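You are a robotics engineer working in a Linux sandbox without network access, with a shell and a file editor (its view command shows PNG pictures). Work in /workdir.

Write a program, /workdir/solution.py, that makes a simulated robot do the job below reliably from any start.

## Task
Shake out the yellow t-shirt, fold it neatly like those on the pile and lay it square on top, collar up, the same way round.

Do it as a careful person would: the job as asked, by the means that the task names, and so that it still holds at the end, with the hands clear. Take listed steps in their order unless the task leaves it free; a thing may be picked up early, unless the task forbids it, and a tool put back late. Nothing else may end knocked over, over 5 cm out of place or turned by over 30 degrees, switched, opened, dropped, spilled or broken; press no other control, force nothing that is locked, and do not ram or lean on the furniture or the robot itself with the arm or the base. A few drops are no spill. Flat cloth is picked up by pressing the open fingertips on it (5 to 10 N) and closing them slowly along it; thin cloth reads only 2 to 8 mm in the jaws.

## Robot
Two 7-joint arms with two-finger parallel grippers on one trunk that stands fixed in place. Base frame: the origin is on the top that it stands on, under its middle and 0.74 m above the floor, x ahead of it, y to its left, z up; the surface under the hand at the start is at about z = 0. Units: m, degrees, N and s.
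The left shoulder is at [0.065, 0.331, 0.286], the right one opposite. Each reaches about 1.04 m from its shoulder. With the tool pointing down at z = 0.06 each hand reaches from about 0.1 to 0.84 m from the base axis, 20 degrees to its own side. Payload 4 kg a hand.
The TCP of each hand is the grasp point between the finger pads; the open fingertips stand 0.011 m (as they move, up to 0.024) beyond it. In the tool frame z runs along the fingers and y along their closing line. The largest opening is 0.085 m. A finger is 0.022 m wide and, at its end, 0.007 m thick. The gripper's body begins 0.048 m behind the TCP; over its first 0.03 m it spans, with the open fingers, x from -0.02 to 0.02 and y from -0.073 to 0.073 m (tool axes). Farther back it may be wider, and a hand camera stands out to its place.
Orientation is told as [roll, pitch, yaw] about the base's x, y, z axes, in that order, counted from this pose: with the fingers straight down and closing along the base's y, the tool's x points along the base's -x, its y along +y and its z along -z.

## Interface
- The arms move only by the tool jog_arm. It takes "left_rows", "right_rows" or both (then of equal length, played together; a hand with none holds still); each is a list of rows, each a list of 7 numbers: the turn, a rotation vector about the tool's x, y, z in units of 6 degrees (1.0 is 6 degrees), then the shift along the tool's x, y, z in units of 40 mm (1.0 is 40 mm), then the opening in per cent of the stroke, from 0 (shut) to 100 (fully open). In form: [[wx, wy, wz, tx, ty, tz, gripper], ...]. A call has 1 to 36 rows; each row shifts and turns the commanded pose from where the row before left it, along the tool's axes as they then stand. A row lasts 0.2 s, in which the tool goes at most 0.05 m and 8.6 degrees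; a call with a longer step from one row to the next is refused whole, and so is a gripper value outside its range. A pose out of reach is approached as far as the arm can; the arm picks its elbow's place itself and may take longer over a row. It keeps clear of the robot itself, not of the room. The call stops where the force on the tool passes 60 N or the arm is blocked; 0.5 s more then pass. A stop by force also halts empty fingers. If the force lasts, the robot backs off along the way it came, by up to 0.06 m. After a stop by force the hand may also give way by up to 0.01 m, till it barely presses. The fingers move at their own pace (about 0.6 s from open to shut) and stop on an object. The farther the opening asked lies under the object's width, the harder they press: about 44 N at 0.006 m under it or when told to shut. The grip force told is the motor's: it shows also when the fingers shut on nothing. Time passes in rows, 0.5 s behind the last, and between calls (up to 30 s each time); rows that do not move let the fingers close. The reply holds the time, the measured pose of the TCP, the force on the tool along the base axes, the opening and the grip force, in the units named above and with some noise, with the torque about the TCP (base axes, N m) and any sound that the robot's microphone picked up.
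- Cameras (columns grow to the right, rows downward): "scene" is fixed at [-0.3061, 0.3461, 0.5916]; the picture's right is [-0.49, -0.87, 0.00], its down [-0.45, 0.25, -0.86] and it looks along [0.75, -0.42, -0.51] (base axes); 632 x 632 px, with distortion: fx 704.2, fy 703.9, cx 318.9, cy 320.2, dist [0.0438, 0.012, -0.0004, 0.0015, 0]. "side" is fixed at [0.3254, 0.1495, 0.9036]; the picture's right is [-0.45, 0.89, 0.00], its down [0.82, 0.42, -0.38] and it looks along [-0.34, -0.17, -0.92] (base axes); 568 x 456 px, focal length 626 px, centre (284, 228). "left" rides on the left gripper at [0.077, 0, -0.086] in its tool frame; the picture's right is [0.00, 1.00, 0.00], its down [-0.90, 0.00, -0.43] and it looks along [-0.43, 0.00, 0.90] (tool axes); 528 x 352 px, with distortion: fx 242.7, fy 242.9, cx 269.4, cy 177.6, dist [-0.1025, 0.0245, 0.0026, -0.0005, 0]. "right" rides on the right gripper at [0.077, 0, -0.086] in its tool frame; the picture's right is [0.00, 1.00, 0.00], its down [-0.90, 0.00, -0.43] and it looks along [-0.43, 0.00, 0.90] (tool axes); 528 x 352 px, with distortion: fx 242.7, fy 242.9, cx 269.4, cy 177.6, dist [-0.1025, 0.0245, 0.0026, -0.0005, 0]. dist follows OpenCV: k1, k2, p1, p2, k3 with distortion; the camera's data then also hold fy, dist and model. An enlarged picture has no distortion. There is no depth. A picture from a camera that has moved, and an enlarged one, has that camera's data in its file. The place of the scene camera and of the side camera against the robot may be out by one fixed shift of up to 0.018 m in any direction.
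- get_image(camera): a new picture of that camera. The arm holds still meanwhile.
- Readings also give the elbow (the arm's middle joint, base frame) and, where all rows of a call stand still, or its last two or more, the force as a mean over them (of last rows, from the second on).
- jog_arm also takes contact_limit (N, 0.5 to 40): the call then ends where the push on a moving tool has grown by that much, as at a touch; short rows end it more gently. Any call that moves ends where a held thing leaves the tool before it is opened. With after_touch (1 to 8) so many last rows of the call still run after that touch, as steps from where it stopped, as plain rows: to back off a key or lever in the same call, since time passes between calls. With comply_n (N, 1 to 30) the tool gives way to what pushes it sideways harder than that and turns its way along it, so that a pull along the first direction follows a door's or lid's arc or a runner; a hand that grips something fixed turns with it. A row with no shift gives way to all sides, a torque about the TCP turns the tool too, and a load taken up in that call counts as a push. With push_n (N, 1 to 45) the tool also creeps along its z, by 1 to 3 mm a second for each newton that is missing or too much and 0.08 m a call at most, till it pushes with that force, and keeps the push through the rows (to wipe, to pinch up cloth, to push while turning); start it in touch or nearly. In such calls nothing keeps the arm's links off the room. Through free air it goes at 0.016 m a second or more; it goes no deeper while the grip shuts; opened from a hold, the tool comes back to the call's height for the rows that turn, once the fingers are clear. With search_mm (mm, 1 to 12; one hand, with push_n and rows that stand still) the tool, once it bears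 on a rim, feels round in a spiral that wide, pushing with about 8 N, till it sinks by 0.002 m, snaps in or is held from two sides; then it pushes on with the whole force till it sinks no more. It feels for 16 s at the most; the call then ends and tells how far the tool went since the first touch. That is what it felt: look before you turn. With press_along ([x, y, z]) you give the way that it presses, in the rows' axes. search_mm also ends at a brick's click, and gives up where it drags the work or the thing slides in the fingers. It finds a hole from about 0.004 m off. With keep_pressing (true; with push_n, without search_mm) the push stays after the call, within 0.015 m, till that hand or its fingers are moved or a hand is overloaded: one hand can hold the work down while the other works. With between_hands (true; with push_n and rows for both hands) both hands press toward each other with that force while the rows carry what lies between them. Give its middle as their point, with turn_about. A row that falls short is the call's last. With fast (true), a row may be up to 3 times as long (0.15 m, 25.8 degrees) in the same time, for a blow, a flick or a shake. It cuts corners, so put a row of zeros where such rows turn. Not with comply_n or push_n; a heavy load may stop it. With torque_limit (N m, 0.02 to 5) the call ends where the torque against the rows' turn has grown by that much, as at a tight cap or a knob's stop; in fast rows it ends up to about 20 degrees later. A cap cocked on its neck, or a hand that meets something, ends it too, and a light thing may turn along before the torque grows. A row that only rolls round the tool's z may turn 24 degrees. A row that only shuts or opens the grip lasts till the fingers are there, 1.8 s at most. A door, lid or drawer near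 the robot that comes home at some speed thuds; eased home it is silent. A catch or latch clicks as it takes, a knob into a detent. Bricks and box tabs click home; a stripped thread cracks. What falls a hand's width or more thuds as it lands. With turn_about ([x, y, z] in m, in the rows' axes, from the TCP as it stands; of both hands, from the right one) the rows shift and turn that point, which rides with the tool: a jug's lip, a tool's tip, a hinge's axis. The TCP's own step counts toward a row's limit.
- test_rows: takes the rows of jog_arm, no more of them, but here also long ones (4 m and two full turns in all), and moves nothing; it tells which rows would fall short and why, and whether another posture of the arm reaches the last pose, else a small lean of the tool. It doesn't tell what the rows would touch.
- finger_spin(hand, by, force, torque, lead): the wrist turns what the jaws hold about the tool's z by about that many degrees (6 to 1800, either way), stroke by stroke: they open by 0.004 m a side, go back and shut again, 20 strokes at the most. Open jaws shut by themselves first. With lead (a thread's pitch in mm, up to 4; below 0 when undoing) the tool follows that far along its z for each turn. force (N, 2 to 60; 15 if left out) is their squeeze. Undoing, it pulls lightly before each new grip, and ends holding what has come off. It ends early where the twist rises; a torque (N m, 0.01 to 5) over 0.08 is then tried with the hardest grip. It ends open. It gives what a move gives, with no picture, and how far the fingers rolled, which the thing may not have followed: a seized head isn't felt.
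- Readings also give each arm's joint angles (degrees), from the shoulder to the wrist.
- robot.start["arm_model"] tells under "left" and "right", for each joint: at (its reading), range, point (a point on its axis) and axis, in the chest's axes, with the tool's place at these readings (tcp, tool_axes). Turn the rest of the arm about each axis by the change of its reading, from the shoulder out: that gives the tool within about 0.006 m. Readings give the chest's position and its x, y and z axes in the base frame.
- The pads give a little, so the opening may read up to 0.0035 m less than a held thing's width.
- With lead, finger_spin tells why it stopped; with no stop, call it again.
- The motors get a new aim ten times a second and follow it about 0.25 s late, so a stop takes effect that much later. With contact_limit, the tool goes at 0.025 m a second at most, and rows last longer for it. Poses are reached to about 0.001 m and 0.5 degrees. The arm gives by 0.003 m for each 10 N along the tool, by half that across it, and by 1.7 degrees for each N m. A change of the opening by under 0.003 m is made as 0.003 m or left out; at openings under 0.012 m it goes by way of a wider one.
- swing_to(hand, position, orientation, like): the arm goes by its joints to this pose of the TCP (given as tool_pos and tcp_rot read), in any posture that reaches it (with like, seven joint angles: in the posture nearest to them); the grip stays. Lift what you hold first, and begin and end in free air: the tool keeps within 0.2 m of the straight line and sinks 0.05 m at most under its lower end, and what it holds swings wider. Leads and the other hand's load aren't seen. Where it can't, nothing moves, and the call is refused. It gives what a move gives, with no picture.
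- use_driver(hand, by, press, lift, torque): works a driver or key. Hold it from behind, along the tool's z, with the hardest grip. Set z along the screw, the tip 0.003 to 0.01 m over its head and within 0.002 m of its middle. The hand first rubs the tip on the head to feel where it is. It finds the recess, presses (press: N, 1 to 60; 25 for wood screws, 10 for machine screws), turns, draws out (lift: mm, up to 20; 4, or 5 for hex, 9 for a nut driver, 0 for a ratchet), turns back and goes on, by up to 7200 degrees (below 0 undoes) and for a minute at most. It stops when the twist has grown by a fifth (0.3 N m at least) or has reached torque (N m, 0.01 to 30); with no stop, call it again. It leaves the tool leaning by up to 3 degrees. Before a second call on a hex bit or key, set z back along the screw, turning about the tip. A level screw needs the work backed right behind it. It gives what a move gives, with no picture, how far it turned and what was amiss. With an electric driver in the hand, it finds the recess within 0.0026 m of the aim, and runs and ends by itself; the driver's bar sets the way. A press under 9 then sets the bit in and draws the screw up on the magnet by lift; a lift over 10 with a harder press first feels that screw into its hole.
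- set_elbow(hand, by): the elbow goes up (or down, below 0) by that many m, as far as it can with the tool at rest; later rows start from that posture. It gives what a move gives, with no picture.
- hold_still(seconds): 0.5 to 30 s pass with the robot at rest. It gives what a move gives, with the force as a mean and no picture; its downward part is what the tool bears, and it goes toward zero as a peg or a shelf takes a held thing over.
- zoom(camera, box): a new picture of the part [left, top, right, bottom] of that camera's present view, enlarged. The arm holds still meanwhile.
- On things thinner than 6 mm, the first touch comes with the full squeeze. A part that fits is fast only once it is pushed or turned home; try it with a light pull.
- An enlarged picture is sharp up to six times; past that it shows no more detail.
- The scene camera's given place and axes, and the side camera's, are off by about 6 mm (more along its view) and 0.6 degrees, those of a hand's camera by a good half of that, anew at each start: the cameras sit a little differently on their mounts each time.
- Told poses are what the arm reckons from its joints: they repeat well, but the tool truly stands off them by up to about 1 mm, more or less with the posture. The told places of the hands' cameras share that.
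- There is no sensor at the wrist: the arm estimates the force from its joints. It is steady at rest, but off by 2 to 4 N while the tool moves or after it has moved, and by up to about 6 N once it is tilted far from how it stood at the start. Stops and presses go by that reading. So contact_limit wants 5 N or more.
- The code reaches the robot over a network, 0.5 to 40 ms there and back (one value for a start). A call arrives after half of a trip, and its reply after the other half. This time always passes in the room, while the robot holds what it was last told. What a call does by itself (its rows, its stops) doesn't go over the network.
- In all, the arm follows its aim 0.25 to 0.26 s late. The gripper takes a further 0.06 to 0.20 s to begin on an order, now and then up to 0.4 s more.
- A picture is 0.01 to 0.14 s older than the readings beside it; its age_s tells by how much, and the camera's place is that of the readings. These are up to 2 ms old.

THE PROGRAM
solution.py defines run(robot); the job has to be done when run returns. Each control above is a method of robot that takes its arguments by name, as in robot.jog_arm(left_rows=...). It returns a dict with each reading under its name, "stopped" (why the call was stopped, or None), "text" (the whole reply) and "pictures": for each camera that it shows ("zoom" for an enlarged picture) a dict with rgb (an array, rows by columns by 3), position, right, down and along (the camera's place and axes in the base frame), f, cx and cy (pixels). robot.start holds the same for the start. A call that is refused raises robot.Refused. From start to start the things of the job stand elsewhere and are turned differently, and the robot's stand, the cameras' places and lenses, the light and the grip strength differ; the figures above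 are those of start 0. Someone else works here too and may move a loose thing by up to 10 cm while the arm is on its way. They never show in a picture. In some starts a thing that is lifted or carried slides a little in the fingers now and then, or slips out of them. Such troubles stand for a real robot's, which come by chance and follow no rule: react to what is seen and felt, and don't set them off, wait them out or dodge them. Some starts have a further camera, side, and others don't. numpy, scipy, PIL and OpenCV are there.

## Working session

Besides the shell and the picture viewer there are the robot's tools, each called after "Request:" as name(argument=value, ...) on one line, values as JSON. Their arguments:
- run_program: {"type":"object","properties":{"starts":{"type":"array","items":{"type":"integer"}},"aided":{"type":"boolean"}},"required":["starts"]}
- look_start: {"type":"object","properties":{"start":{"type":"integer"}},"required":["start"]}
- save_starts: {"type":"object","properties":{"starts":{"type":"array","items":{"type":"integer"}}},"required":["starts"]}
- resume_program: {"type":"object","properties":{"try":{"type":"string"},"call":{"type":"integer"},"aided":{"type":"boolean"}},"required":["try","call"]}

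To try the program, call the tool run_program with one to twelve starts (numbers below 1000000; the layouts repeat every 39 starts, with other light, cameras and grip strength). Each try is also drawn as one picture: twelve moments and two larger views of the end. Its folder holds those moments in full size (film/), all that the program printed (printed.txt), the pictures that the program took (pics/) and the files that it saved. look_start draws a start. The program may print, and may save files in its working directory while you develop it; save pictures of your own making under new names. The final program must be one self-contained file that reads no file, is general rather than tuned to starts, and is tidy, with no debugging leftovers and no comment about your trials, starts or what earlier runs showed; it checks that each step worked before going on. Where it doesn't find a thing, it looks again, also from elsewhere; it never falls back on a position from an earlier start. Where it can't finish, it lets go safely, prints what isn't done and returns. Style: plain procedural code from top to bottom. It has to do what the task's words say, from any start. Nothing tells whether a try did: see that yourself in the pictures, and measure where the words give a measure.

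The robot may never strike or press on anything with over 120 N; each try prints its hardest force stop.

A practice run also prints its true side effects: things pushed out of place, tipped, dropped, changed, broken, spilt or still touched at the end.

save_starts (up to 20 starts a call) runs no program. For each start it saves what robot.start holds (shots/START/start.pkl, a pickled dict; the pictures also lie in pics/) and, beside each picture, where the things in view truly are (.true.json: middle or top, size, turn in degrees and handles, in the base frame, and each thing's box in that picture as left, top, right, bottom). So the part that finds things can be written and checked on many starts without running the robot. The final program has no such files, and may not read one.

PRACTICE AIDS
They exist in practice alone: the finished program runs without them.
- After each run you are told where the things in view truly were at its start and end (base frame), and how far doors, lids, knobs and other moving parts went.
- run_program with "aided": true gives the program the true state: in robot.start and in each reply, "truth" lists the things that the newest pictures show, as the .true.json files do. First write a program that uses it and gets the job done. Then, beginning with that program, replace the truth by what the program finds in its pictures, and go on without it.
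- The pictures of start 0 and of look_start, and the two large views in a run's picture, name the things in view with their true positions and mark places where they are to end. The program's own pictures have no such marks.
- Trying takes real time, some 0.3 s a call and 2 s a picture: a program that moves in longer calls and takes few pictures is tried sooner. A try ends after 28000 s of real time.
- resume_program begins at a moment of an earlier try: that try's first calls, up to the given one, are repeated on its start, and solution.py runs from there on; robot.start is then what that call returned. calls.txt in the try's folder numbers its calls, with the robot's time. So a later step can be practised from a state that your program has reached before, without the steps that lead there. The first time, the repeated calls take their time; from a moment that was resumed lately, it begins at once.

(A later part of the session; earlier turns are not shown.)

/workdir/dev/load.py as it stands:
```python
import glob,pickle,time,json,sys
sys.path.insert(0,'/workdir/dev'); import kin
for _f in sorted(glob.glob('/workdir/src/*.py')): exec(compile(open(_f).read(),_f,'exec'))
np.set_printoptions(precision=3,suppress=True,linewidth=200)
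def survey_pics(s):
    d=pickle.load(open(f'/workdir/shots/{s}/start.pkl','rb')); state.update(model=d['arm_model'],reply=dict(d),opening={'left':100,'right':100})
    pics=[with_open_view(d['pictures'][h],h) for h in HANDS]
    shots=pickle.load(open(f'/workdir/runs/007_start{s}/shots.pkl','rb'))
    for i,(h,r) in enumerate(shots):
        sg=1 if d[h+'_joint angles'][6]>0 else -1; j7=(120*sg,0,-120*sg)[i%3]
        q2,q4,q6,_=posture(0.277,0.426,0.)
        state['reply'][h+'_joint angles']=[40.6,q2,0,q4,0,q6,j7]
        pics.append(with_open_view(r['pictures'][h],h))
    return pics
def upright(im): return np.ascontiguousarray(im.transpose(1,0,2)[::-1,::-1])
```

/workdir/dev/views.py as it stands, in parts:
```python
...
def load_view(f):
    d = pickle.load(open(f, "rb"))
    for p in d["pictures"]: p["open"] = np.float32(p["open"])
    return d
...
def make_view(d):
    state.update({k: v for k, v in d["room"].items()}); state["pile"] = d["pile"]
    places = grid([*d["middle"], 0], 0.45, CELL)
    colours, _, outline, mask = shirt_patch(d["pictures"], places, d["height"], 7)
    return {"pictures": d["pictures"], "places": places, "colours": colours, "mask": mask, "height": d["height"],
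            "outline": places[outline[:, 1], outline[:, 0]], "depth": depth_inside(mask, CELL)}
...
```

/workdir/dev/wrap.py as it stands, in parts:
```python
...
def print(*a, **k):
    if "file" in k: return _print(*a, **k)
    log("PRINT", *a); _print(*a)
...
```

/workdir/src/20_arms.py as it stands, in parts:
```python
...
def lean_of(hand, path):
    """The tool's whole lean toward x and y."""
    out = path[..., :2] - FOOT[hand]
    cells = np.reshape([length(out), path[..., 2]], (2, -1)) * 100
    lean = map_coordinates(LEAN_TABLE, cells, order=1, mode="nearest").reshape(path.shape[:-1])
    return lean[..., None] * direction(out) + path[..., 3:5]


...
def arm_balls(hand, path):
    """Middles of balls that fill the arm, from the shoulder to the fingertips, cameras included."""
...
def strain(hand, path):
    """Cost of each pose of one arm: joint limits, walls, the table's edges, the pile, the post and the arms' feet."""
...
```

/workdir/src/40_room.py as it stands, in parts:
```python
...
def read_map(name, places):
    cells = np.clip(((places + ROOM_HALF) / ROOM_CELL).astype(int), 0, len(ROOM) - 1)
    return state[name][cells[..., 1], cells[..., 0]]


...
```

View /workdir/runs/013_start30/film.png

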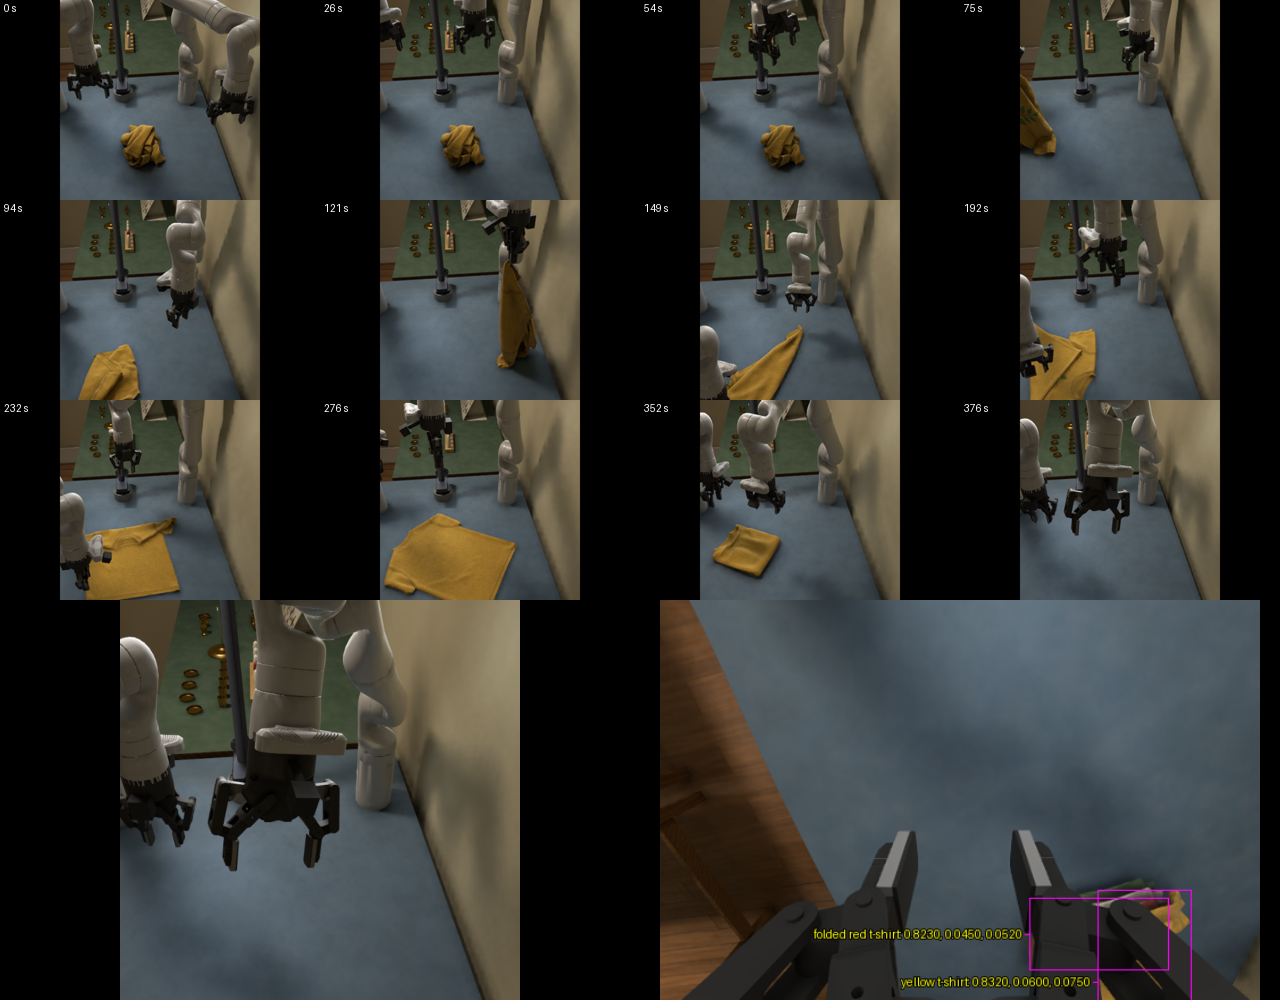

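View /workdir/v/b.png

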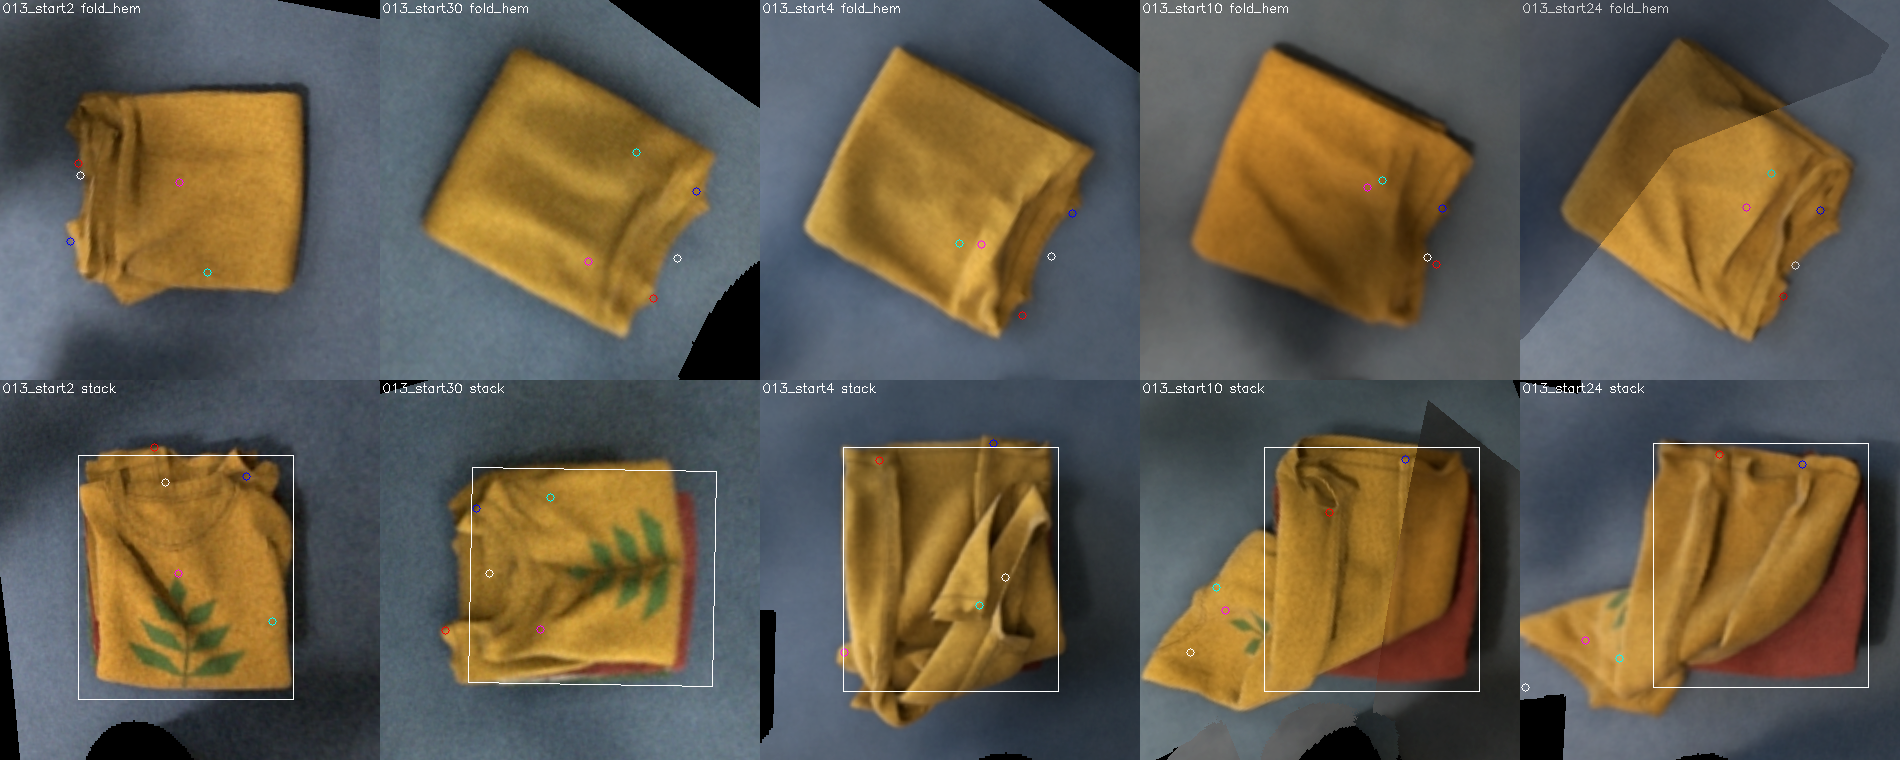

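```bash
cd /workdir; grep -h PRINT runs/013_start*/log.txt | sed 's/.*PRINT//' | cut -c1-110 | sort | uniq -c | sort -rn; for s in 2 4 5 7 8 10 11 16 17 22 24 30; do grep -E "TEXT|STOPPED|REFUSED" runs/013_start$s/log.txt | head -4 | cut -c1-420 | sed "s/^/$s: /"; done
```

```text
     14  trying again: the fingers did not get hold of the cloth
     14  starting over: the right hand did not get to its place
      7  trying again: the left hand did not get to its place
      3  trying again: the shirt has been moved
      3  trying again: the arms have no room for the next step
      2  starting over: the left hand did not get to its place
      1  trying again: the right hand did not get to its place
      1  trying again: the cloth is not in the fingers
      1  trying again: the arm was stopped: stopped in row 7 (left hand): the arm was blocked (upper arm on something 
      1  trying again: the arm was stopped: stopped in row 10 (left hand): the arm was blocked (upper arm on something
      1  starting over: the arm was stopped: stopped in row 3 (left hand): the arm was blocked (upper arm on something
      1  starting over: the arm was stopped: stopped in row 11 (left hand): the arm was blocked (upper arm on somethin
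5:   233  997 #84 TEXT jog_arm left hand out of reach, approached as far as the arm can: row 5 (row 5: the arm would meet the other arm; short by 0.012 m and 1.0 degrees) | left joints allow a turn about the tool's z of: [70.0, -80.0] l[0.4397, -0.3209, 0.1605] q[57.6, 66.9, -13.3, 21.4, 12.8, 82.1, -97.4] r[0.6643, -0.1683, 0.1387] q[17.5, 43.9, 11.7, 74.8, -19.6, 53.1, 36.0]
5:   235 1000 #85 TEXT jog_arm left hand out of reach, approached as far as the arm can: row 5 (row 5: the arm would meet the other arm; short by 0.032 m and 2.0 degrees) | left joints allow a turn about the tool's z of: [100.0, 0.0] l[0.4397, -0.3218, 0.1647] q[70.4, 72.6, 81.5, 22.3, -77.5, 93.0, -82.9] r[0.6643, -0.1683, 0.1387] q[17.5, 43.9, 11.7, 74.8, -19.6, 53.1, 36.0]
8:   167  621 #66 TEXT jog_arm left hand out of reach, approached as far as the arm can: row 1 (row 1: the arm would meet the other arm; short by 0.003 m and 1.0 degrees) | left joints allow a turn about the tool's z of: [360.0, -230.0] | right joints allow a turn about the tool's z of: [200.0, -190.0] l[0.3081, 0.0095, 0.0455] q[42.2, 32.7, -8.5, 130.6, 1.7, 0.3, -118.9] r[0.4174, 0.2577, 0.0477] q[36.1, 70.6, -50.1, 5
8:   269 1121 #105 TEXT jog_arm left hand out of reach, approached as far as the arm can: row 3 (row 3: joint 4 at its end (1 is at the shoulder); short by 0.022 m and 0.0 degrees) | left joints allow a turn about the tool's z of: [340.0, -20.0] | right joints allow a turn about the tool's z of: [170.0, -200.0] l[0.2984, 0.2365, 0.0546] q[-28.8, 62.0, -85.8, 145.0, 83.3, 64.7, -157.2] r[0.5304, 0.4384, 0.0342] q[52.9, 8
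8:   450 1889 #173 TEXT jog_arm right hand out of reach, approached as far as the arm can: row 5 (row 5: the arm would meet the robot's body; short by 0.026 m and 1.0 degrees) | left joints allow a turn about the tool's z of: [90.0, -360.0] | right joints allow a turn about the tool's z of: [150.0, -330.0] l[0.5384, 0.2044, 0.1867] q[21.7, 31.2, 11.4, 87.7, -6.9, 61.6, 135.4] r[0.0189, -0.0129, 0.2025] q[62.3, 7.0, -11.
8:   501 2139 #192 TEXT jog_arm right hand out of reach, approached as far as the arm can: row 5 (row 5: the arm would meet the robot's body; short by 0.043 m and 2.0 degrees) | left joints allow a turn about the tool's z of: [100.0, -360.0] | right joints allow a turn about the tool's z of: [0.0, -80.0] l[0.5158, 0.2021, 0.1883] q[6.6, 29.4, -13.5, 91.3, 7.5, 60.0, 124.4] r[0.0109, -0.0263, 0.2127] q[41.3, 10.3, -22.3,
10:   122  519 #44 TEXT jog_arm right hand out of reach, approached as far as the arm can: row 6 (row 6: the arm would meet the robot's body; short by 0.018 m and 0.0 degrees) | left joints allow a turn about the tool's z of: [110.0, -360.0] | right joints allow a turn about the tool's z of: [10.0, 0.0] l[0.497, 0.1812, 0.159] q[33.9, 30.0, 22.7, 97.4, -13.9, 55.0, 135.6] r[0.0281, -0.004, 0.1705] q[80.2, 16.6, -14.2, 11
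11:   475 2122 #186 TEXT jog_arm right hand out of reach, approached as far as the arm can: row 10 (row 10: joint 4 at its end (1 is at the shoulder); short by 0.033 m and 2.0 degrees) | left joints allow a turn about the tool's z of: [180.0, -190.0] | right joints allow a turn about the tool's z of: [180.0, -160.0] l[0.4669, 0.4392, 0.4306] q[-11.5, 15.2, 5.4, 65.9, -1.5, 99.0, 1.4] r[0.3133, 0.3581, 0.1847] q[73.5, 72.
16:   223  846 #85 TEXT jog_arm right hand out of reach, approached as far as the arm can: row 11 (row 11: joint 1 at its end (1 is at the shoulder); short by 0.006 m and 3.0 degrees) | left joints allow a turn about the tool's z of: [30.0, -360.0] | right joints allow a turn about the tool's z of: [140.0, -220.0] l[0.1159, 0.121, 0.271] q[56.4, -10.3, -14.6, 122.2, -3.0, 67.7, 145.1] r[0.3765, -0.0584, 0.4722] q[175.2, 
16:   228  848 #87 TEXT jog_arm right hand out of reach, approached as far as the arm can: row 1 (row 1: joint 1 at its end (1 is at the shoulder); short by 0.007 m and 0.0 degrees) | right joints allow a turn about the tool's z of: [140.0, -220.0] l[0.1163, 0.1204, 0.2808] q[56.4, -10.7, -14.4, 120.6, -3.0, 69.8, 145.3] r[0.3776, -0.0592, 0.4775] q[175.8, -29.2, 94.5, 59.9, 32.8, 111.8, -38.9]
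16:   233  856 #91 TEXT jog_arm right hand out of reach, approached as far as the arm can: row 11 (row 11: joint 1 at its end (1 is at the shoulder); short by 0.005 m and 2.0 degrees) | left joints allow a turn about the tool's z of: [30.0, -360.0] | right joints allow a turn about the tool's z of: [140.0, -220.0] l[0.1124, 0.1338, 0.2736] q[56.3, -12.5, -14.0, 123.2, -3.4, 69.0, 146.0] r[0.3758, -0.0585, 0.4706] q[175.7
16:   244  866 #97 TEXT jog_arm right hand out of reach, approached as far as the arm can: row 11 (row 11: joint 1 at its end (1 is at the shoulder); short by 0.009 m and 4.0 degrees) | left joints allow a turn about the tool's z of: [30.0, -350.0] | right joints allow a turn about the tool's z of: [140.0, -220.0] l[0.1121, 0.1343, 0.2828] q[56.3, -13.1, -13.8, 121.8, -3.4, 71.0, 146.2] r[0.3773, -0.0622, 0.4713] q[175.4
17:   366 1557 #156 STOPPED jog_arm stopped in row 7 (left hand): the arm was blocked (upper arm on something outside); the commanded pose is now the measured one [([0.3906, 0.1613, 0.0376], [-0.5, 2.9, -1.7]), ([0.6646, -0.1548, 0.0383], [0.4, 0.8, 2.4])]
17:   466 1902 #194 TEXT jog_arm right hand out of reach, approached as far as the arm can: row 7 (row 7: joint 6 at its end (1 is at the shoulder); short by 0.007 m and 3.0 degrees) | left joints allow a turn about the tool's z of: [230.0, -140.0] | right joints allow a turn about the tool's z of: [130.0, -240.0] | hardest press of base, trunk or arm so far: 58 N | stops so far: 1 l[0.002, -0.0999, 0.514] q[72.2, 18.6, 
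17:   487 2004 #203 TEXT jog_arm right hand out of reach, approached as far as the arm can: row 9 (row 9: the arm would meet the robot's body; short by 0.043 m and 2.0 degrees) | left joints allow a turn about the tool's z of: [260.0, -100.0] | right joints allow a turn about the tool's z of: [0.0, 0.0] | hardest press of base, trunk or arm so far: 58 N | stops so far: 1 l[0.2782, -0.4357, 0.622] q[70.1, 39.2, -20.2, 20.
17:   493 2027 #206 TEXT jog_arm right hand out of reach, approached as far as the arm can: row 2 (row 2: the arm would meet the robot's body; short by 0.036 m and 2.0 degrees) | left joints allow a turn about the tool's z of: [260.0, -100.0] | right joints allow a turn about the tool's z of: [0.0, 0.0] | hardest press of base, trunk or arm so far: 58 N | stops so far: 1 l[0.2735, -0.4437, 0.6251] q[69.8, 38.7, -20.5, 22
30:    72  152 #27 STOPPED jog_arm stopped in row 10 (left hand): the arm was blocked (upper arm on something outside); the commanded pose is now the measured one [([0.2568, 0.2405, 0.3585], [0.7, 0.7, -0.4]), ([0.2515, -0.2287, 0.3746], [-0.6, -0.9, -1.5])]
30:    79  183 #30 STOPPED jog_arm stopped in row 3 (left hand): the arm was blocked (upper arm on something outside); the commanded pose is now the measured one [([0.2576, 0.239, 0.3779], [0.5, 0.8, -0.4]), ([0.2521, -0.228, 0.3739], [-0.8, -0.1, -1.7])]
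30:   266 1250 #101 STOPPED jog_arm stopped in row 11 (left hand): the arm was blocked (upper arm on something outside); the commanded pose is now the measured one [([0.2521, 0.2216, 0.3153], [0.1, 0.5, 0.3]), ([0.2363, -0.2363, 0.3097], [-1.0, -0.1, 0.0])]
```

```bash
cd /workdir; python3 dev/views.py v/a.png 9 215 $(for s in 2 4 5 10 11 16 22 24 30; do for n in 2 3 4 5 6; do echo -n "runs/013_start$s/view0$n.pkl "; done; done | tr ' ' '\n' | grep -v "start5/view06" | awk -F/ '{print $3, $0}' | sort -s -k1,1 | cut -d' ' -f2)
```

```text
(no output)
```

View /workdir/v/a.png

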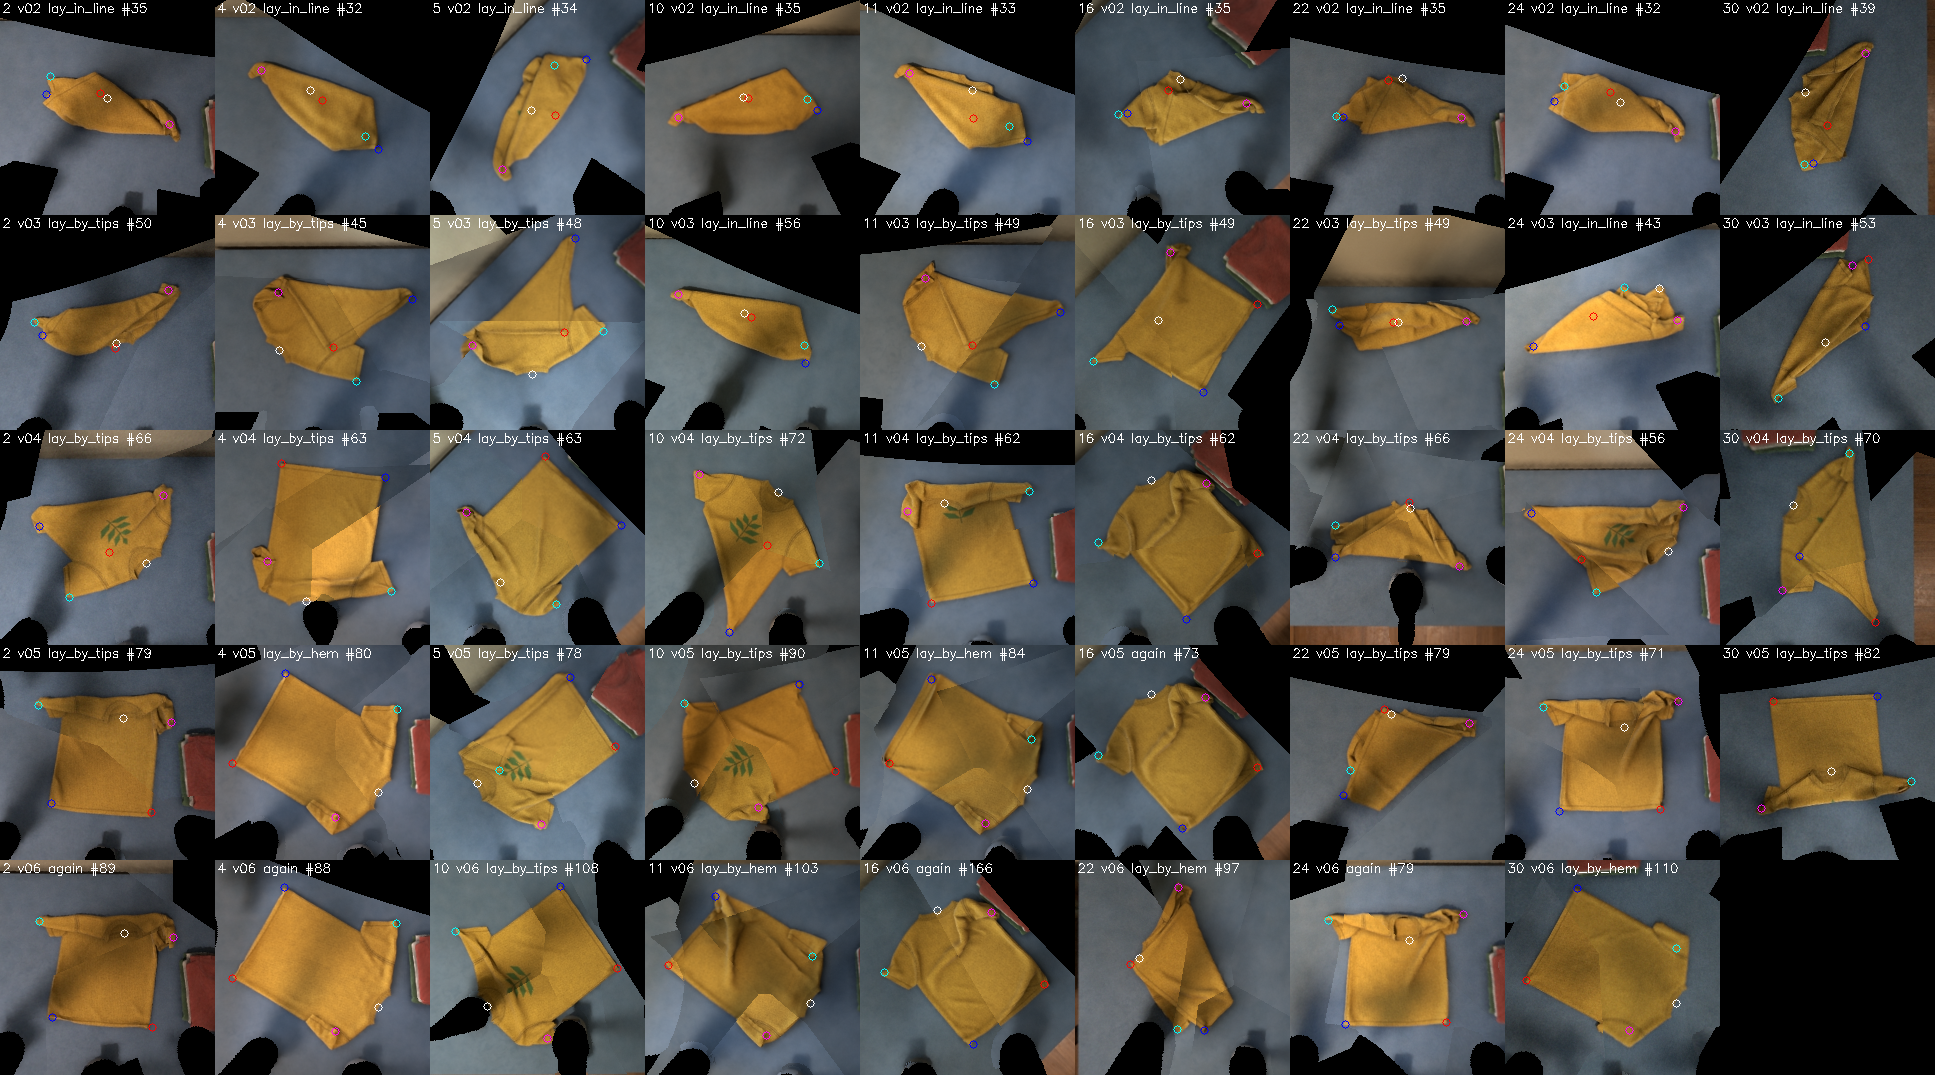

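```bash
cd /workdir; ls runs/013_start2/pics | tail -14 | grep png; python3 - <<'E'
import cv2,glob,numpy as np
fs=sorted(glob.glob('runs/013_start2/pics/*.png'))[-5:]
ims=[cv2.imread(f) for f in fs]
out=[cv2.resize(i,(int(i.shape[1]*632/i.shape[0]),632)) for i in ims]
a=np.hstack([out[0],out[4]]); b=np.hstack([out[1],out[2]])
w=max(a.shape[1],b.shape[1])
pad=lambda x:np.pad(x,((0,0),(0,w-x.shape[1]),(0,0)))
cv2.imwrite('v/a.png',np.clip(np.vstack([pad(a),pad(b)])*1.3,0,255).astype('uint8')); print(fs)
E
```

```text
170_right.png
172_left.png
179_scene.png
180_left.png
181_right.png
184_right.png
185_scene.png
['runs/013_start2/pics/179_scene.png', 'runs/013_start2/pics/180_left.png', 'runs/013_start2/pics/181_right.png', 'runs/013_start2/pics/184_right.png', 'runs/013_start2/pics/185_scene.png']
```

View /workdir/v/a.png

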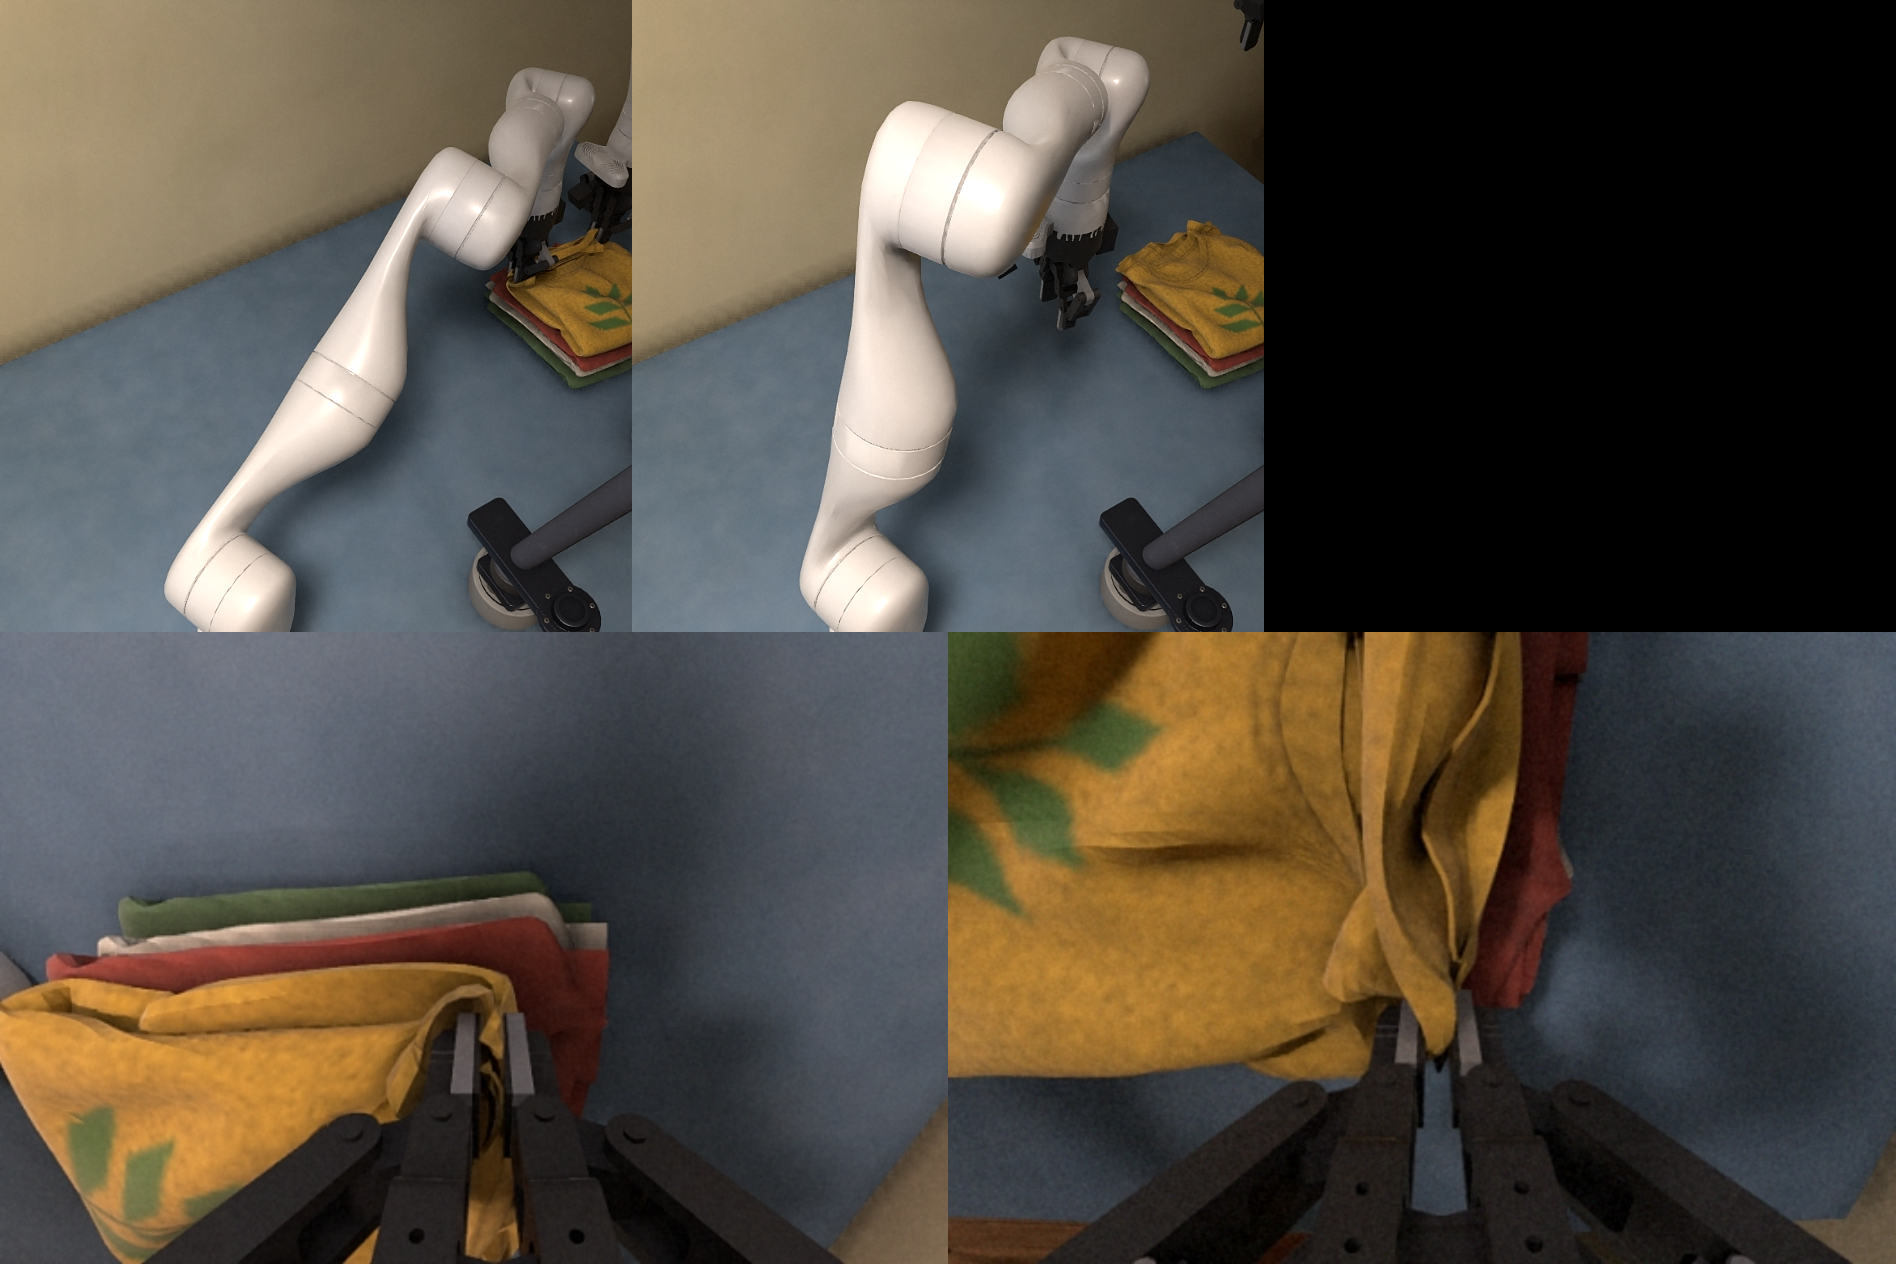

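```bash
cd /workdir; cat dev/load.py; grep -B3 -A6 STOPPED runs/013_start30/log.txt | cut -c1-250 | head -50; head -30 runs/013_start7/log.txt | cut -c1-220; python3 - <<'E'
exec(open("dev/views.py").read().split("if __name__")[0])
d=load_view("runs/013_start30/view02.pkl"); make_view(d)
for p in ([0.2568,0.2405,0.3585-0.024],[0.2521,0.2216,0.3153-0.011]):
    pose=np.r_[p,0,0,180,0]
    b=arm_balls("left",pose); print(b[:7].round(3), read_map("wall",b[:7,:2]).round(3), strain("left",pose), lean_of("left",pose))
print([ (y,read_map("wall",np.array([x,y])).round(3)) for x in (0,0.5) for y in (0.33,)], read_map("wall",np.array([-0.2,0.0])))
E
```

```text
import glob,pickle,time,json,sys
sys.path.insert(0,'/workdir/dev'); import kin
for _f in sorted(glob.glob('/workdir/src/*.py')): exec(compile(open(_f).read(),_f,'exec'))
np.set_printoptions(precision=3,suppress=True,linewidth=200)
def survey_pics(s):
    d=pickle.load(open(f'/workdir/shots/{s}/start.pkl','rb')); state.update(model=d['arm_model'],reply=dict(d),opening={'left':100,'right':100})
    pics=[with_open_view(d['pictures'][h],h) for h in HANDS]
    shots=pickle.load(open(f'/workdir/runs/007_start{s}/shots.pkl','rb'))
    for i,(h,r) in enumerate(shots):
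        sg=1 if d[h+'_joint angles'][6]>0 else -1; j7=(120*sg,0,-120*sg)[i%3]
        q2,q4,q6,_=posture(0.277,0.426,0.)
        state['reply'][h+'_joint angles']=[40.6,q2,0,q4,0,q6,j7]
        pics.append(with_open_view(r['pictures'][h],h))
    return pics
def upright(im): return np.ascontiguousarray(im.transpose(1,0,2)[::-1,::-1])
   54   54 #22 plan [0.]
   70  103 #25 closed r[   0.255    0.053    0.003 -145.101] F[-1.0, -2.6, 8.6] w6.8/7 e0.03
   70  103 #25 pinched r[   0.255    0.053    0.003 -145.101] F[-1.0, -2.6, 8.6] w6.8/7 e0.03
   72  152 #27 STOPPED jog_arm stopped in row 10 (left hand): the arm was blocked (upper arm on something outside); the commanded pose is now the measured one [([0.2568, 0.2405, 0.3585], [0.7, 0.7, -0.4]), ([0.2515, -0.2287, 0.3746], [-0.6, -0.9, -1.
   75  152 #27 PRINT trying again: the arm was stopped: stopped in row 10 (left hand): the arm was blocked (upper arm on something outside); the commanded pose is now the measured one
   75  152 #27 let go l[ 0.257  0.241  0.348 36.1  ] F[0.7, 0.7, -0.4] w85.1/0 e0.01 r[   0.252   -0.228    0.351 -180.2  ] F[-0.6, -0.9, -1.5] w6.4/6 e0.01
   79  183 #30 STOPPED jog_arm stopped in row 3 (left hand): the arm was blocked (upper arm on something outside); the commanded pose is now the measured one [([0.2576, 0.239, 0.3779], [0.5, 0.8, -0.4]), ([0.2521, -0.228, 0.3739], [-0.8, -0.1, -1.7])
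   80  183 #30 PRINT starting over: the arm was stopped: stopped in row 3 (left hand): the arm was blocked (upper arm on something outside); the commanded pose is now the measured one
   80  183 #30 let go l[ 0.258  0.239  0.357 35.801] F[0.5, 0.8, -0.4] w51.3/0 e0.01 r[   0.252   -0.228    0.35  -180.   ] F[-0.8, -0.1, -1.7] w6.4/6 e0.01
   94  291 #36 release r[   0.727   -0.195    0.026 -120.2  ] F[-1.5, -0.5, 0.0] w6.4/6 e0.02
   97  306 #37 DONE lay_in_line
  100  310 #39 VIEW 2 lay_in_line 1 area 0.071 ([[0.49, -0.056], [0.364, -0.009], [0.361, 0.023], [0.733, -0.182]], [0.601, 0.02, 0.002], 0.38, 0.048)
  100  310 #39 hem None 
--
  254 1222 #93 release l[  0.37    0.299   0.012 149.566] F[1.6, -0.7, -0.9] w2.4/26 e0.04 r[  0.651   0.138   0.012 -29.589] F[-2.2, -0.5, 0.5] w2.9/26 e0.03
  256 1234 #94 DONE lay_by_hem
  265 1245 #99 set_elbow right
  266 1250 #101 STOPPED jog_arm stopped in row 11 (left hand): the arm was blocked (upper arm on something outside); the commanded pose is now the measured one [([0.2521, 0.2216, 0.3153], [0.1, 0.5, 0.3]), ([0.2363, -0.2363, 0.3097], [-1.0, -0.1, 0.0
  271 1250 #101 PRINT starting over: the arm was stopped: stopped in row 11 (left hand): the arm was blocked (upper arm on something outside); the commanded pose is now the measured one
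  271 1250 #101 let go l[  0.252   0.222   0.304 118.601] F[0.1, 0.5, 0.3] w84.7/0 e0.01 r[  0.236  -0.236   0.299 -41.4  ] F[-1.0, -0.1, 0.0] w85.1/0 e0.02
  285 1266 #110 VIEW 6 lay_by_hem 3 area 0.174 ([[0.369, 0.321], [0.678, 0.151], [0.476, -0.18], [0.202, -0.024]], [0.293, -0.18, 0.002], 0.94, 0.02)
  285 1267 #110 hem (array([0.679, 0.157, 0.371, 0.327]), '0.352') 
  285 1267 #110 fit [[0, -1], [1, 1]] [  0.524   0.237 241.244] 0.012
  285 1267 #110 plan [0. 0. 0. 0. 0. 0. 0. 0. 0.]
   34   27 #14 marks [0.043 0.041 0.036 0.024]
   37   31 #16 marks [0.043 0.042 0.035 0.02 ]
   39   33 #18 marks [0.043 0.043 0.036 0.021]
   46   41 #22 marks [0.027 0.035 0.018 0.023]
   50   47 #26 marks [0.028 0.045 0.037 0.026]
   50   47 #26 CRASH Traceback (most recent call last):
  File "solution.py", line 1358, in run
    try: (globals().get("dev_run") or _run)(Spy(robot))
         ~~~~~~~~~~~~~~~~~~~~~~~~~~~~~~~~~~^^^^^^^^^^^^
  File "solution.py", line 1263, in run
    find_pile(pictures)
    ~~~~~~~~~^^^^^^^^^^
  File "solution.py", line 1313, in w
    out = g(*a, **k); f(out, *a, **k); return out
  File "solution.py", line 710, in find_pile
    raise Trouble("the pile and its collar were not made out")
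<run_path>.Trouble: the pile and its collar were not made out

   50   47 #26 TRUTH {'name': 'yellow t-shirt', 'centre': [0.206, -0.028, 0.03], 'corners': [[0.285, -0.098, 0.013], [0.301, 0.042, 0.006], [0.124, 0.031, 0.009], [0.074, -0.048, 0.015]], 'top_z': 0.088, 'own_corners': [
   50   47 #26 END
[[ 0.06   0.33   0.286]
 [ 0.031  0.343  0.421]
 [ 0.001  0.357  0.561]
 [-0.028  0.37   0.696]
 [ 0.066  0.327  0.687]
 [ 0.163  0.283  0.677]
 [ 0.257  0.24   0.668]] [0.1  0.09 0.08 0.07 0.11 0.15 0.19] 0.2362445476932741 [0. 0.]
[[ 0.06   0.33   0.286]
 [ 0.035  0.344  0.422]
 [ 0.009  0.359  0.562]
 [-0.016  0.373  0.698]
 [ 0.072  0.323  0.678]
 [ 0.163  0.272  0.658]
 [ 0.252  0.222  0.638]] [0.1  0.09 0.08 0.06 0.11 0.16 0.21] 0.28729436261914254 [0. 0.]
[(0.33, np.float32(0.1)), (0.33, np.float32(0.1))] 0.43
```

```bash
cd /workdir; ls runs/013_start7/pics/*.png; python3 - <<'E'
import cv2,glob,numpy as np
fs=sorted(glob.glob('runs/013_start7/pics/*.png'))[-6:]
ims=[cv2.imread(f) for f in fs]
cv2.imwrite('v/a.png',np.clip(np.vstack([np.hstack(ims[:3]),np.hstack(ims[3:])])*1.5,0,255).astype('uint8'))
E
grep -h marks runs/01[0-3]_*/log.txt | sed 's/.*marks//' | tr -d '[]' | awk '{n=split($0,a," "); asort(a); printf "%.2f(%.3f) ", a[4]/a[3], a[4]} END{print ""}'; cat dev/t1.py dev/t2.py dev/t3.py | head -60
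```

```text
runs/013_start7/pics/000_left.png
runs/013_start7/pics/000_right.png
runs/013_start7/pics/000_scene.png
runs/013_start7/pics/000_side.png
runs/013_start7/pics/002_left.png
runs/013_start7/pics/005_left.png
runs/013_start7/pics/008_left.png
runs/013_start7/pics/010_right.png
runs/013_start7/pics/013_right.png
runs/013_start7/pics/016_right.png
runs/013_start7/pics/018_right.png
runs/013_start7/pics/021_right.png
runs/013_start7/pics/023_right.png
runs/013_start7/pics/026_right.png
runs/013_start7/pics/028_right.png
runs/013_start7/pics/030_right.png
runs/013_start7/pics/033_right.png
2.64(0.058) 3.93(0.055) 1.31(0.046) 1.96(0.049) 1.85(0.048) 1.93(0.052) 1.34(0.051) 1.38(0.051) 1.42(0.051) 2.71(0.057) 2.26(0.052) 3.12(0.050) 2.55(0.051) 2.00(0.050) 1.96(0.049) 2.14(0.045) 1.14(0.048) 1.02(0.043) 1.07(0.045) 2.26(0.061) 3.29(0.056) 2.84(0.054) 2.71(0.057) 2.75(0.044) 2.08(0.052) 2.35(0.054) 2.74(0.052) 2.04(0.051) 2.36(0.059) 1.88(0.047) 1.88(0.049) 3.62(0.058) 2.74(0.063) 3.86(0.054) 3.47(0.052) 2.88(0.049) 1.50(0.045) 1.74(0.047) 2.08(0.054) 1.89(0.051) 1.92(0.048) 1.89(0.051) 2.50(0.060) 2.95(0.059) 2.39(0.055) 2.83(0.051) 2.37(0.045) 1.92(0.050) 2.19(0.046) 2.35(0.047) 1.66(0.048) 2.38(0.057) 2.00(0.058) 1.88(0.049) 1.75(0.049) 1.31(0.047) 1.22(0.044) 1.19(0.044) 1.28(0.046) 1.55(0.059) 2.30(0.046) 2.53(0.048) 1.05(0.043) 1.02(0.043) 1.00(0.043) 1.30(0.035) 1.22(0.045) 3.56(0.057) 2.94(0.053) 
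exec(open('/workdir/dev/load.py').read())
ims=[]
for s in [0,3,9,12,16,18,23,27,28,30,5,11]:
    t=time.time(); pics=survey_pics(s)
    map_table(pics); p=spot_pile(pics)
    print(s,p.round(3) if p is not None else None,(state['edge']>0).sum()*1e-4,round(time.time()-t,2))
    pts=grid([0,0,0],1.3,0.005); im,seen=top_view(pics,pts,0); im=np.clip(im*1.5,0,255).astype(np.uint8)
    e=read_map('edge',pts); im[(e>0)&(e<0.011)]=(255,0,255)
    im[read_map('pale',pts)&(np.indices(e.shape).sum(0)%8==0)]=(255,0,0)
    if p is not None: cv2.circle(im,tuple(((p+1.3)/0.005).astype(int)),4,(0,255,0),-1)
    im=np.ascontiguousarray(upright(im)[0:420,60:460]); cv2.putText(im,str(s),(5,25),0,0.8,(255,255,255),2); ims.append(im)
cv2.imwrite('v/a.png',np.vstack([np.hstack(ims[i:i+4]) for i in (0,4,8)])[:,:,::-1])
exec(open('/workdir/dev/load.py').read())
ims=[]
for s,c in [(0,(0.472,-0.264,45)),(12,(0.436,-0.158,45)),(11,(0.347,-0.32,0)),(5,(0.613,-0.405,45))]:
    pics=survey_pics(s)
    pts=grid(c,0.16,0.0008); 
    best=max(pics,key=lambda p:top_view([p],pts[::10,::10],0.062)[1].mean())
    im,seen=top_view([best],pts,0.062)
    g=im[...,0].astype(np.float32)+1; hp=cv2.GaussianBlur(g,(0,0),2)/cv2.GaussianBlur(g,(0,0),20)
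    ims.append(np.vstack([upright(np.clip(im*1.6,0,255).astype(np.uint8)),upright(np.repeat(np.clip(128+(hp-1)*900,0,255).astype(np.uint8)[...,None],3,2))]))
cv2.imwrite('v/a.png',np.hstack(ims)[:,:,::-1])
# planner on true layouts
exec(open('/workdir/dev/load.py').read())
LAY={0:(0.472,-0.264,45),2:(0.297,-0.37,0),4:(0.347,-0.27,0),19:(0.297,-0.27,0),5:(0.613,-0.405,45),7:(0.542,-0.335,45),12:(0.436,-0.158,45),16:(0.613,-0.335,45),17:(0.542,-0.405,45),18:(0.72,0.047,90),3:(-0.16,-0.23,-45),27:(-0.28,-0.04,-90)}
def true_room(P):
    P=np.array(P,float); L=local(P,ROOM)
    state['edge']=np.minimum.reduce([0.386-L[...,0],L[...,0]+0.44,0.99-L[...,1],L[...,1]+0.31]); state['wall']=0.386-L[...,0]
    state["free"] = np.min([state["edge"]] + [length(ROOM - foot) - 0.05 for foot in FOOT.values()]+ [gap_to_line(ROOM, np.array([0.0, 0.0]), np.array([-0.1, 0.0])) - 0.05], 0)
    state['pile']=dict(frame=P,size=np.array([0.228,0.205]),height=0.054)
SHAPE=np.array([[0,.17],[.25,.17],[.24,.21],[.32,.26],[.39,.16],[.43,.06],[.43,-.06],[.39,-.16],[.32,-.26],[.24,-.21],[.25,-.17],[0,-.17]])
def canvas():
    pts=grid([0.3,0,0],0.65,0.003); im=np.zeros(pts.shape[:2]+(3,),np.uint8); im[read_map('free',pts)>0]=(90,110,140); im[beyond_box(state['pile']['frame'],state['pile']['size'],pts)<0]=(200,60,60)
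    return im,lambda p:np.int32((p-pts[0,0])/0.003)
if __name__=='__main__':
  ims=[]
  for s,P in LAY.items():
    true_room(P); t=time.time(); frames,cost=flat_places(); t1=time.time()-t
    im,px=canvas(); out=[]
    for side,col in ((1,(255,255,0)),(-1,(0,255,0))):
        ac=across_of(unit(frames[:,2]+90*side))
        w=laying(frames,[(np.array([0.35,0.15]),0.),(np.array([0.35,-0.15]),0.)],ac,0.3,0.41)
        w={h:p[:,3:] for h,p in w.items()}
        c,n,paths=easiest([w],cost); out.append((round(c,3),round(cost[n],3),frames[n]))
        cv2.polylines(im,[px(placed(frames[n],SHAPE))],True,col,1)
    print(s,len(frames),'best fold cost',cost[0].round(3),frames[0],out,round(t1,1),round(time.time()-t,1))
    im=upright(im); cv2.putText(im,str(s),(5,25),0,0.8,(255,255,255),2); ims.append(im)
  cv2.imwrite('v/a.png',np.vstack([np.hstack(ims[i:i+4]) for i in (0,4,8)])[:,:,::-1])
```

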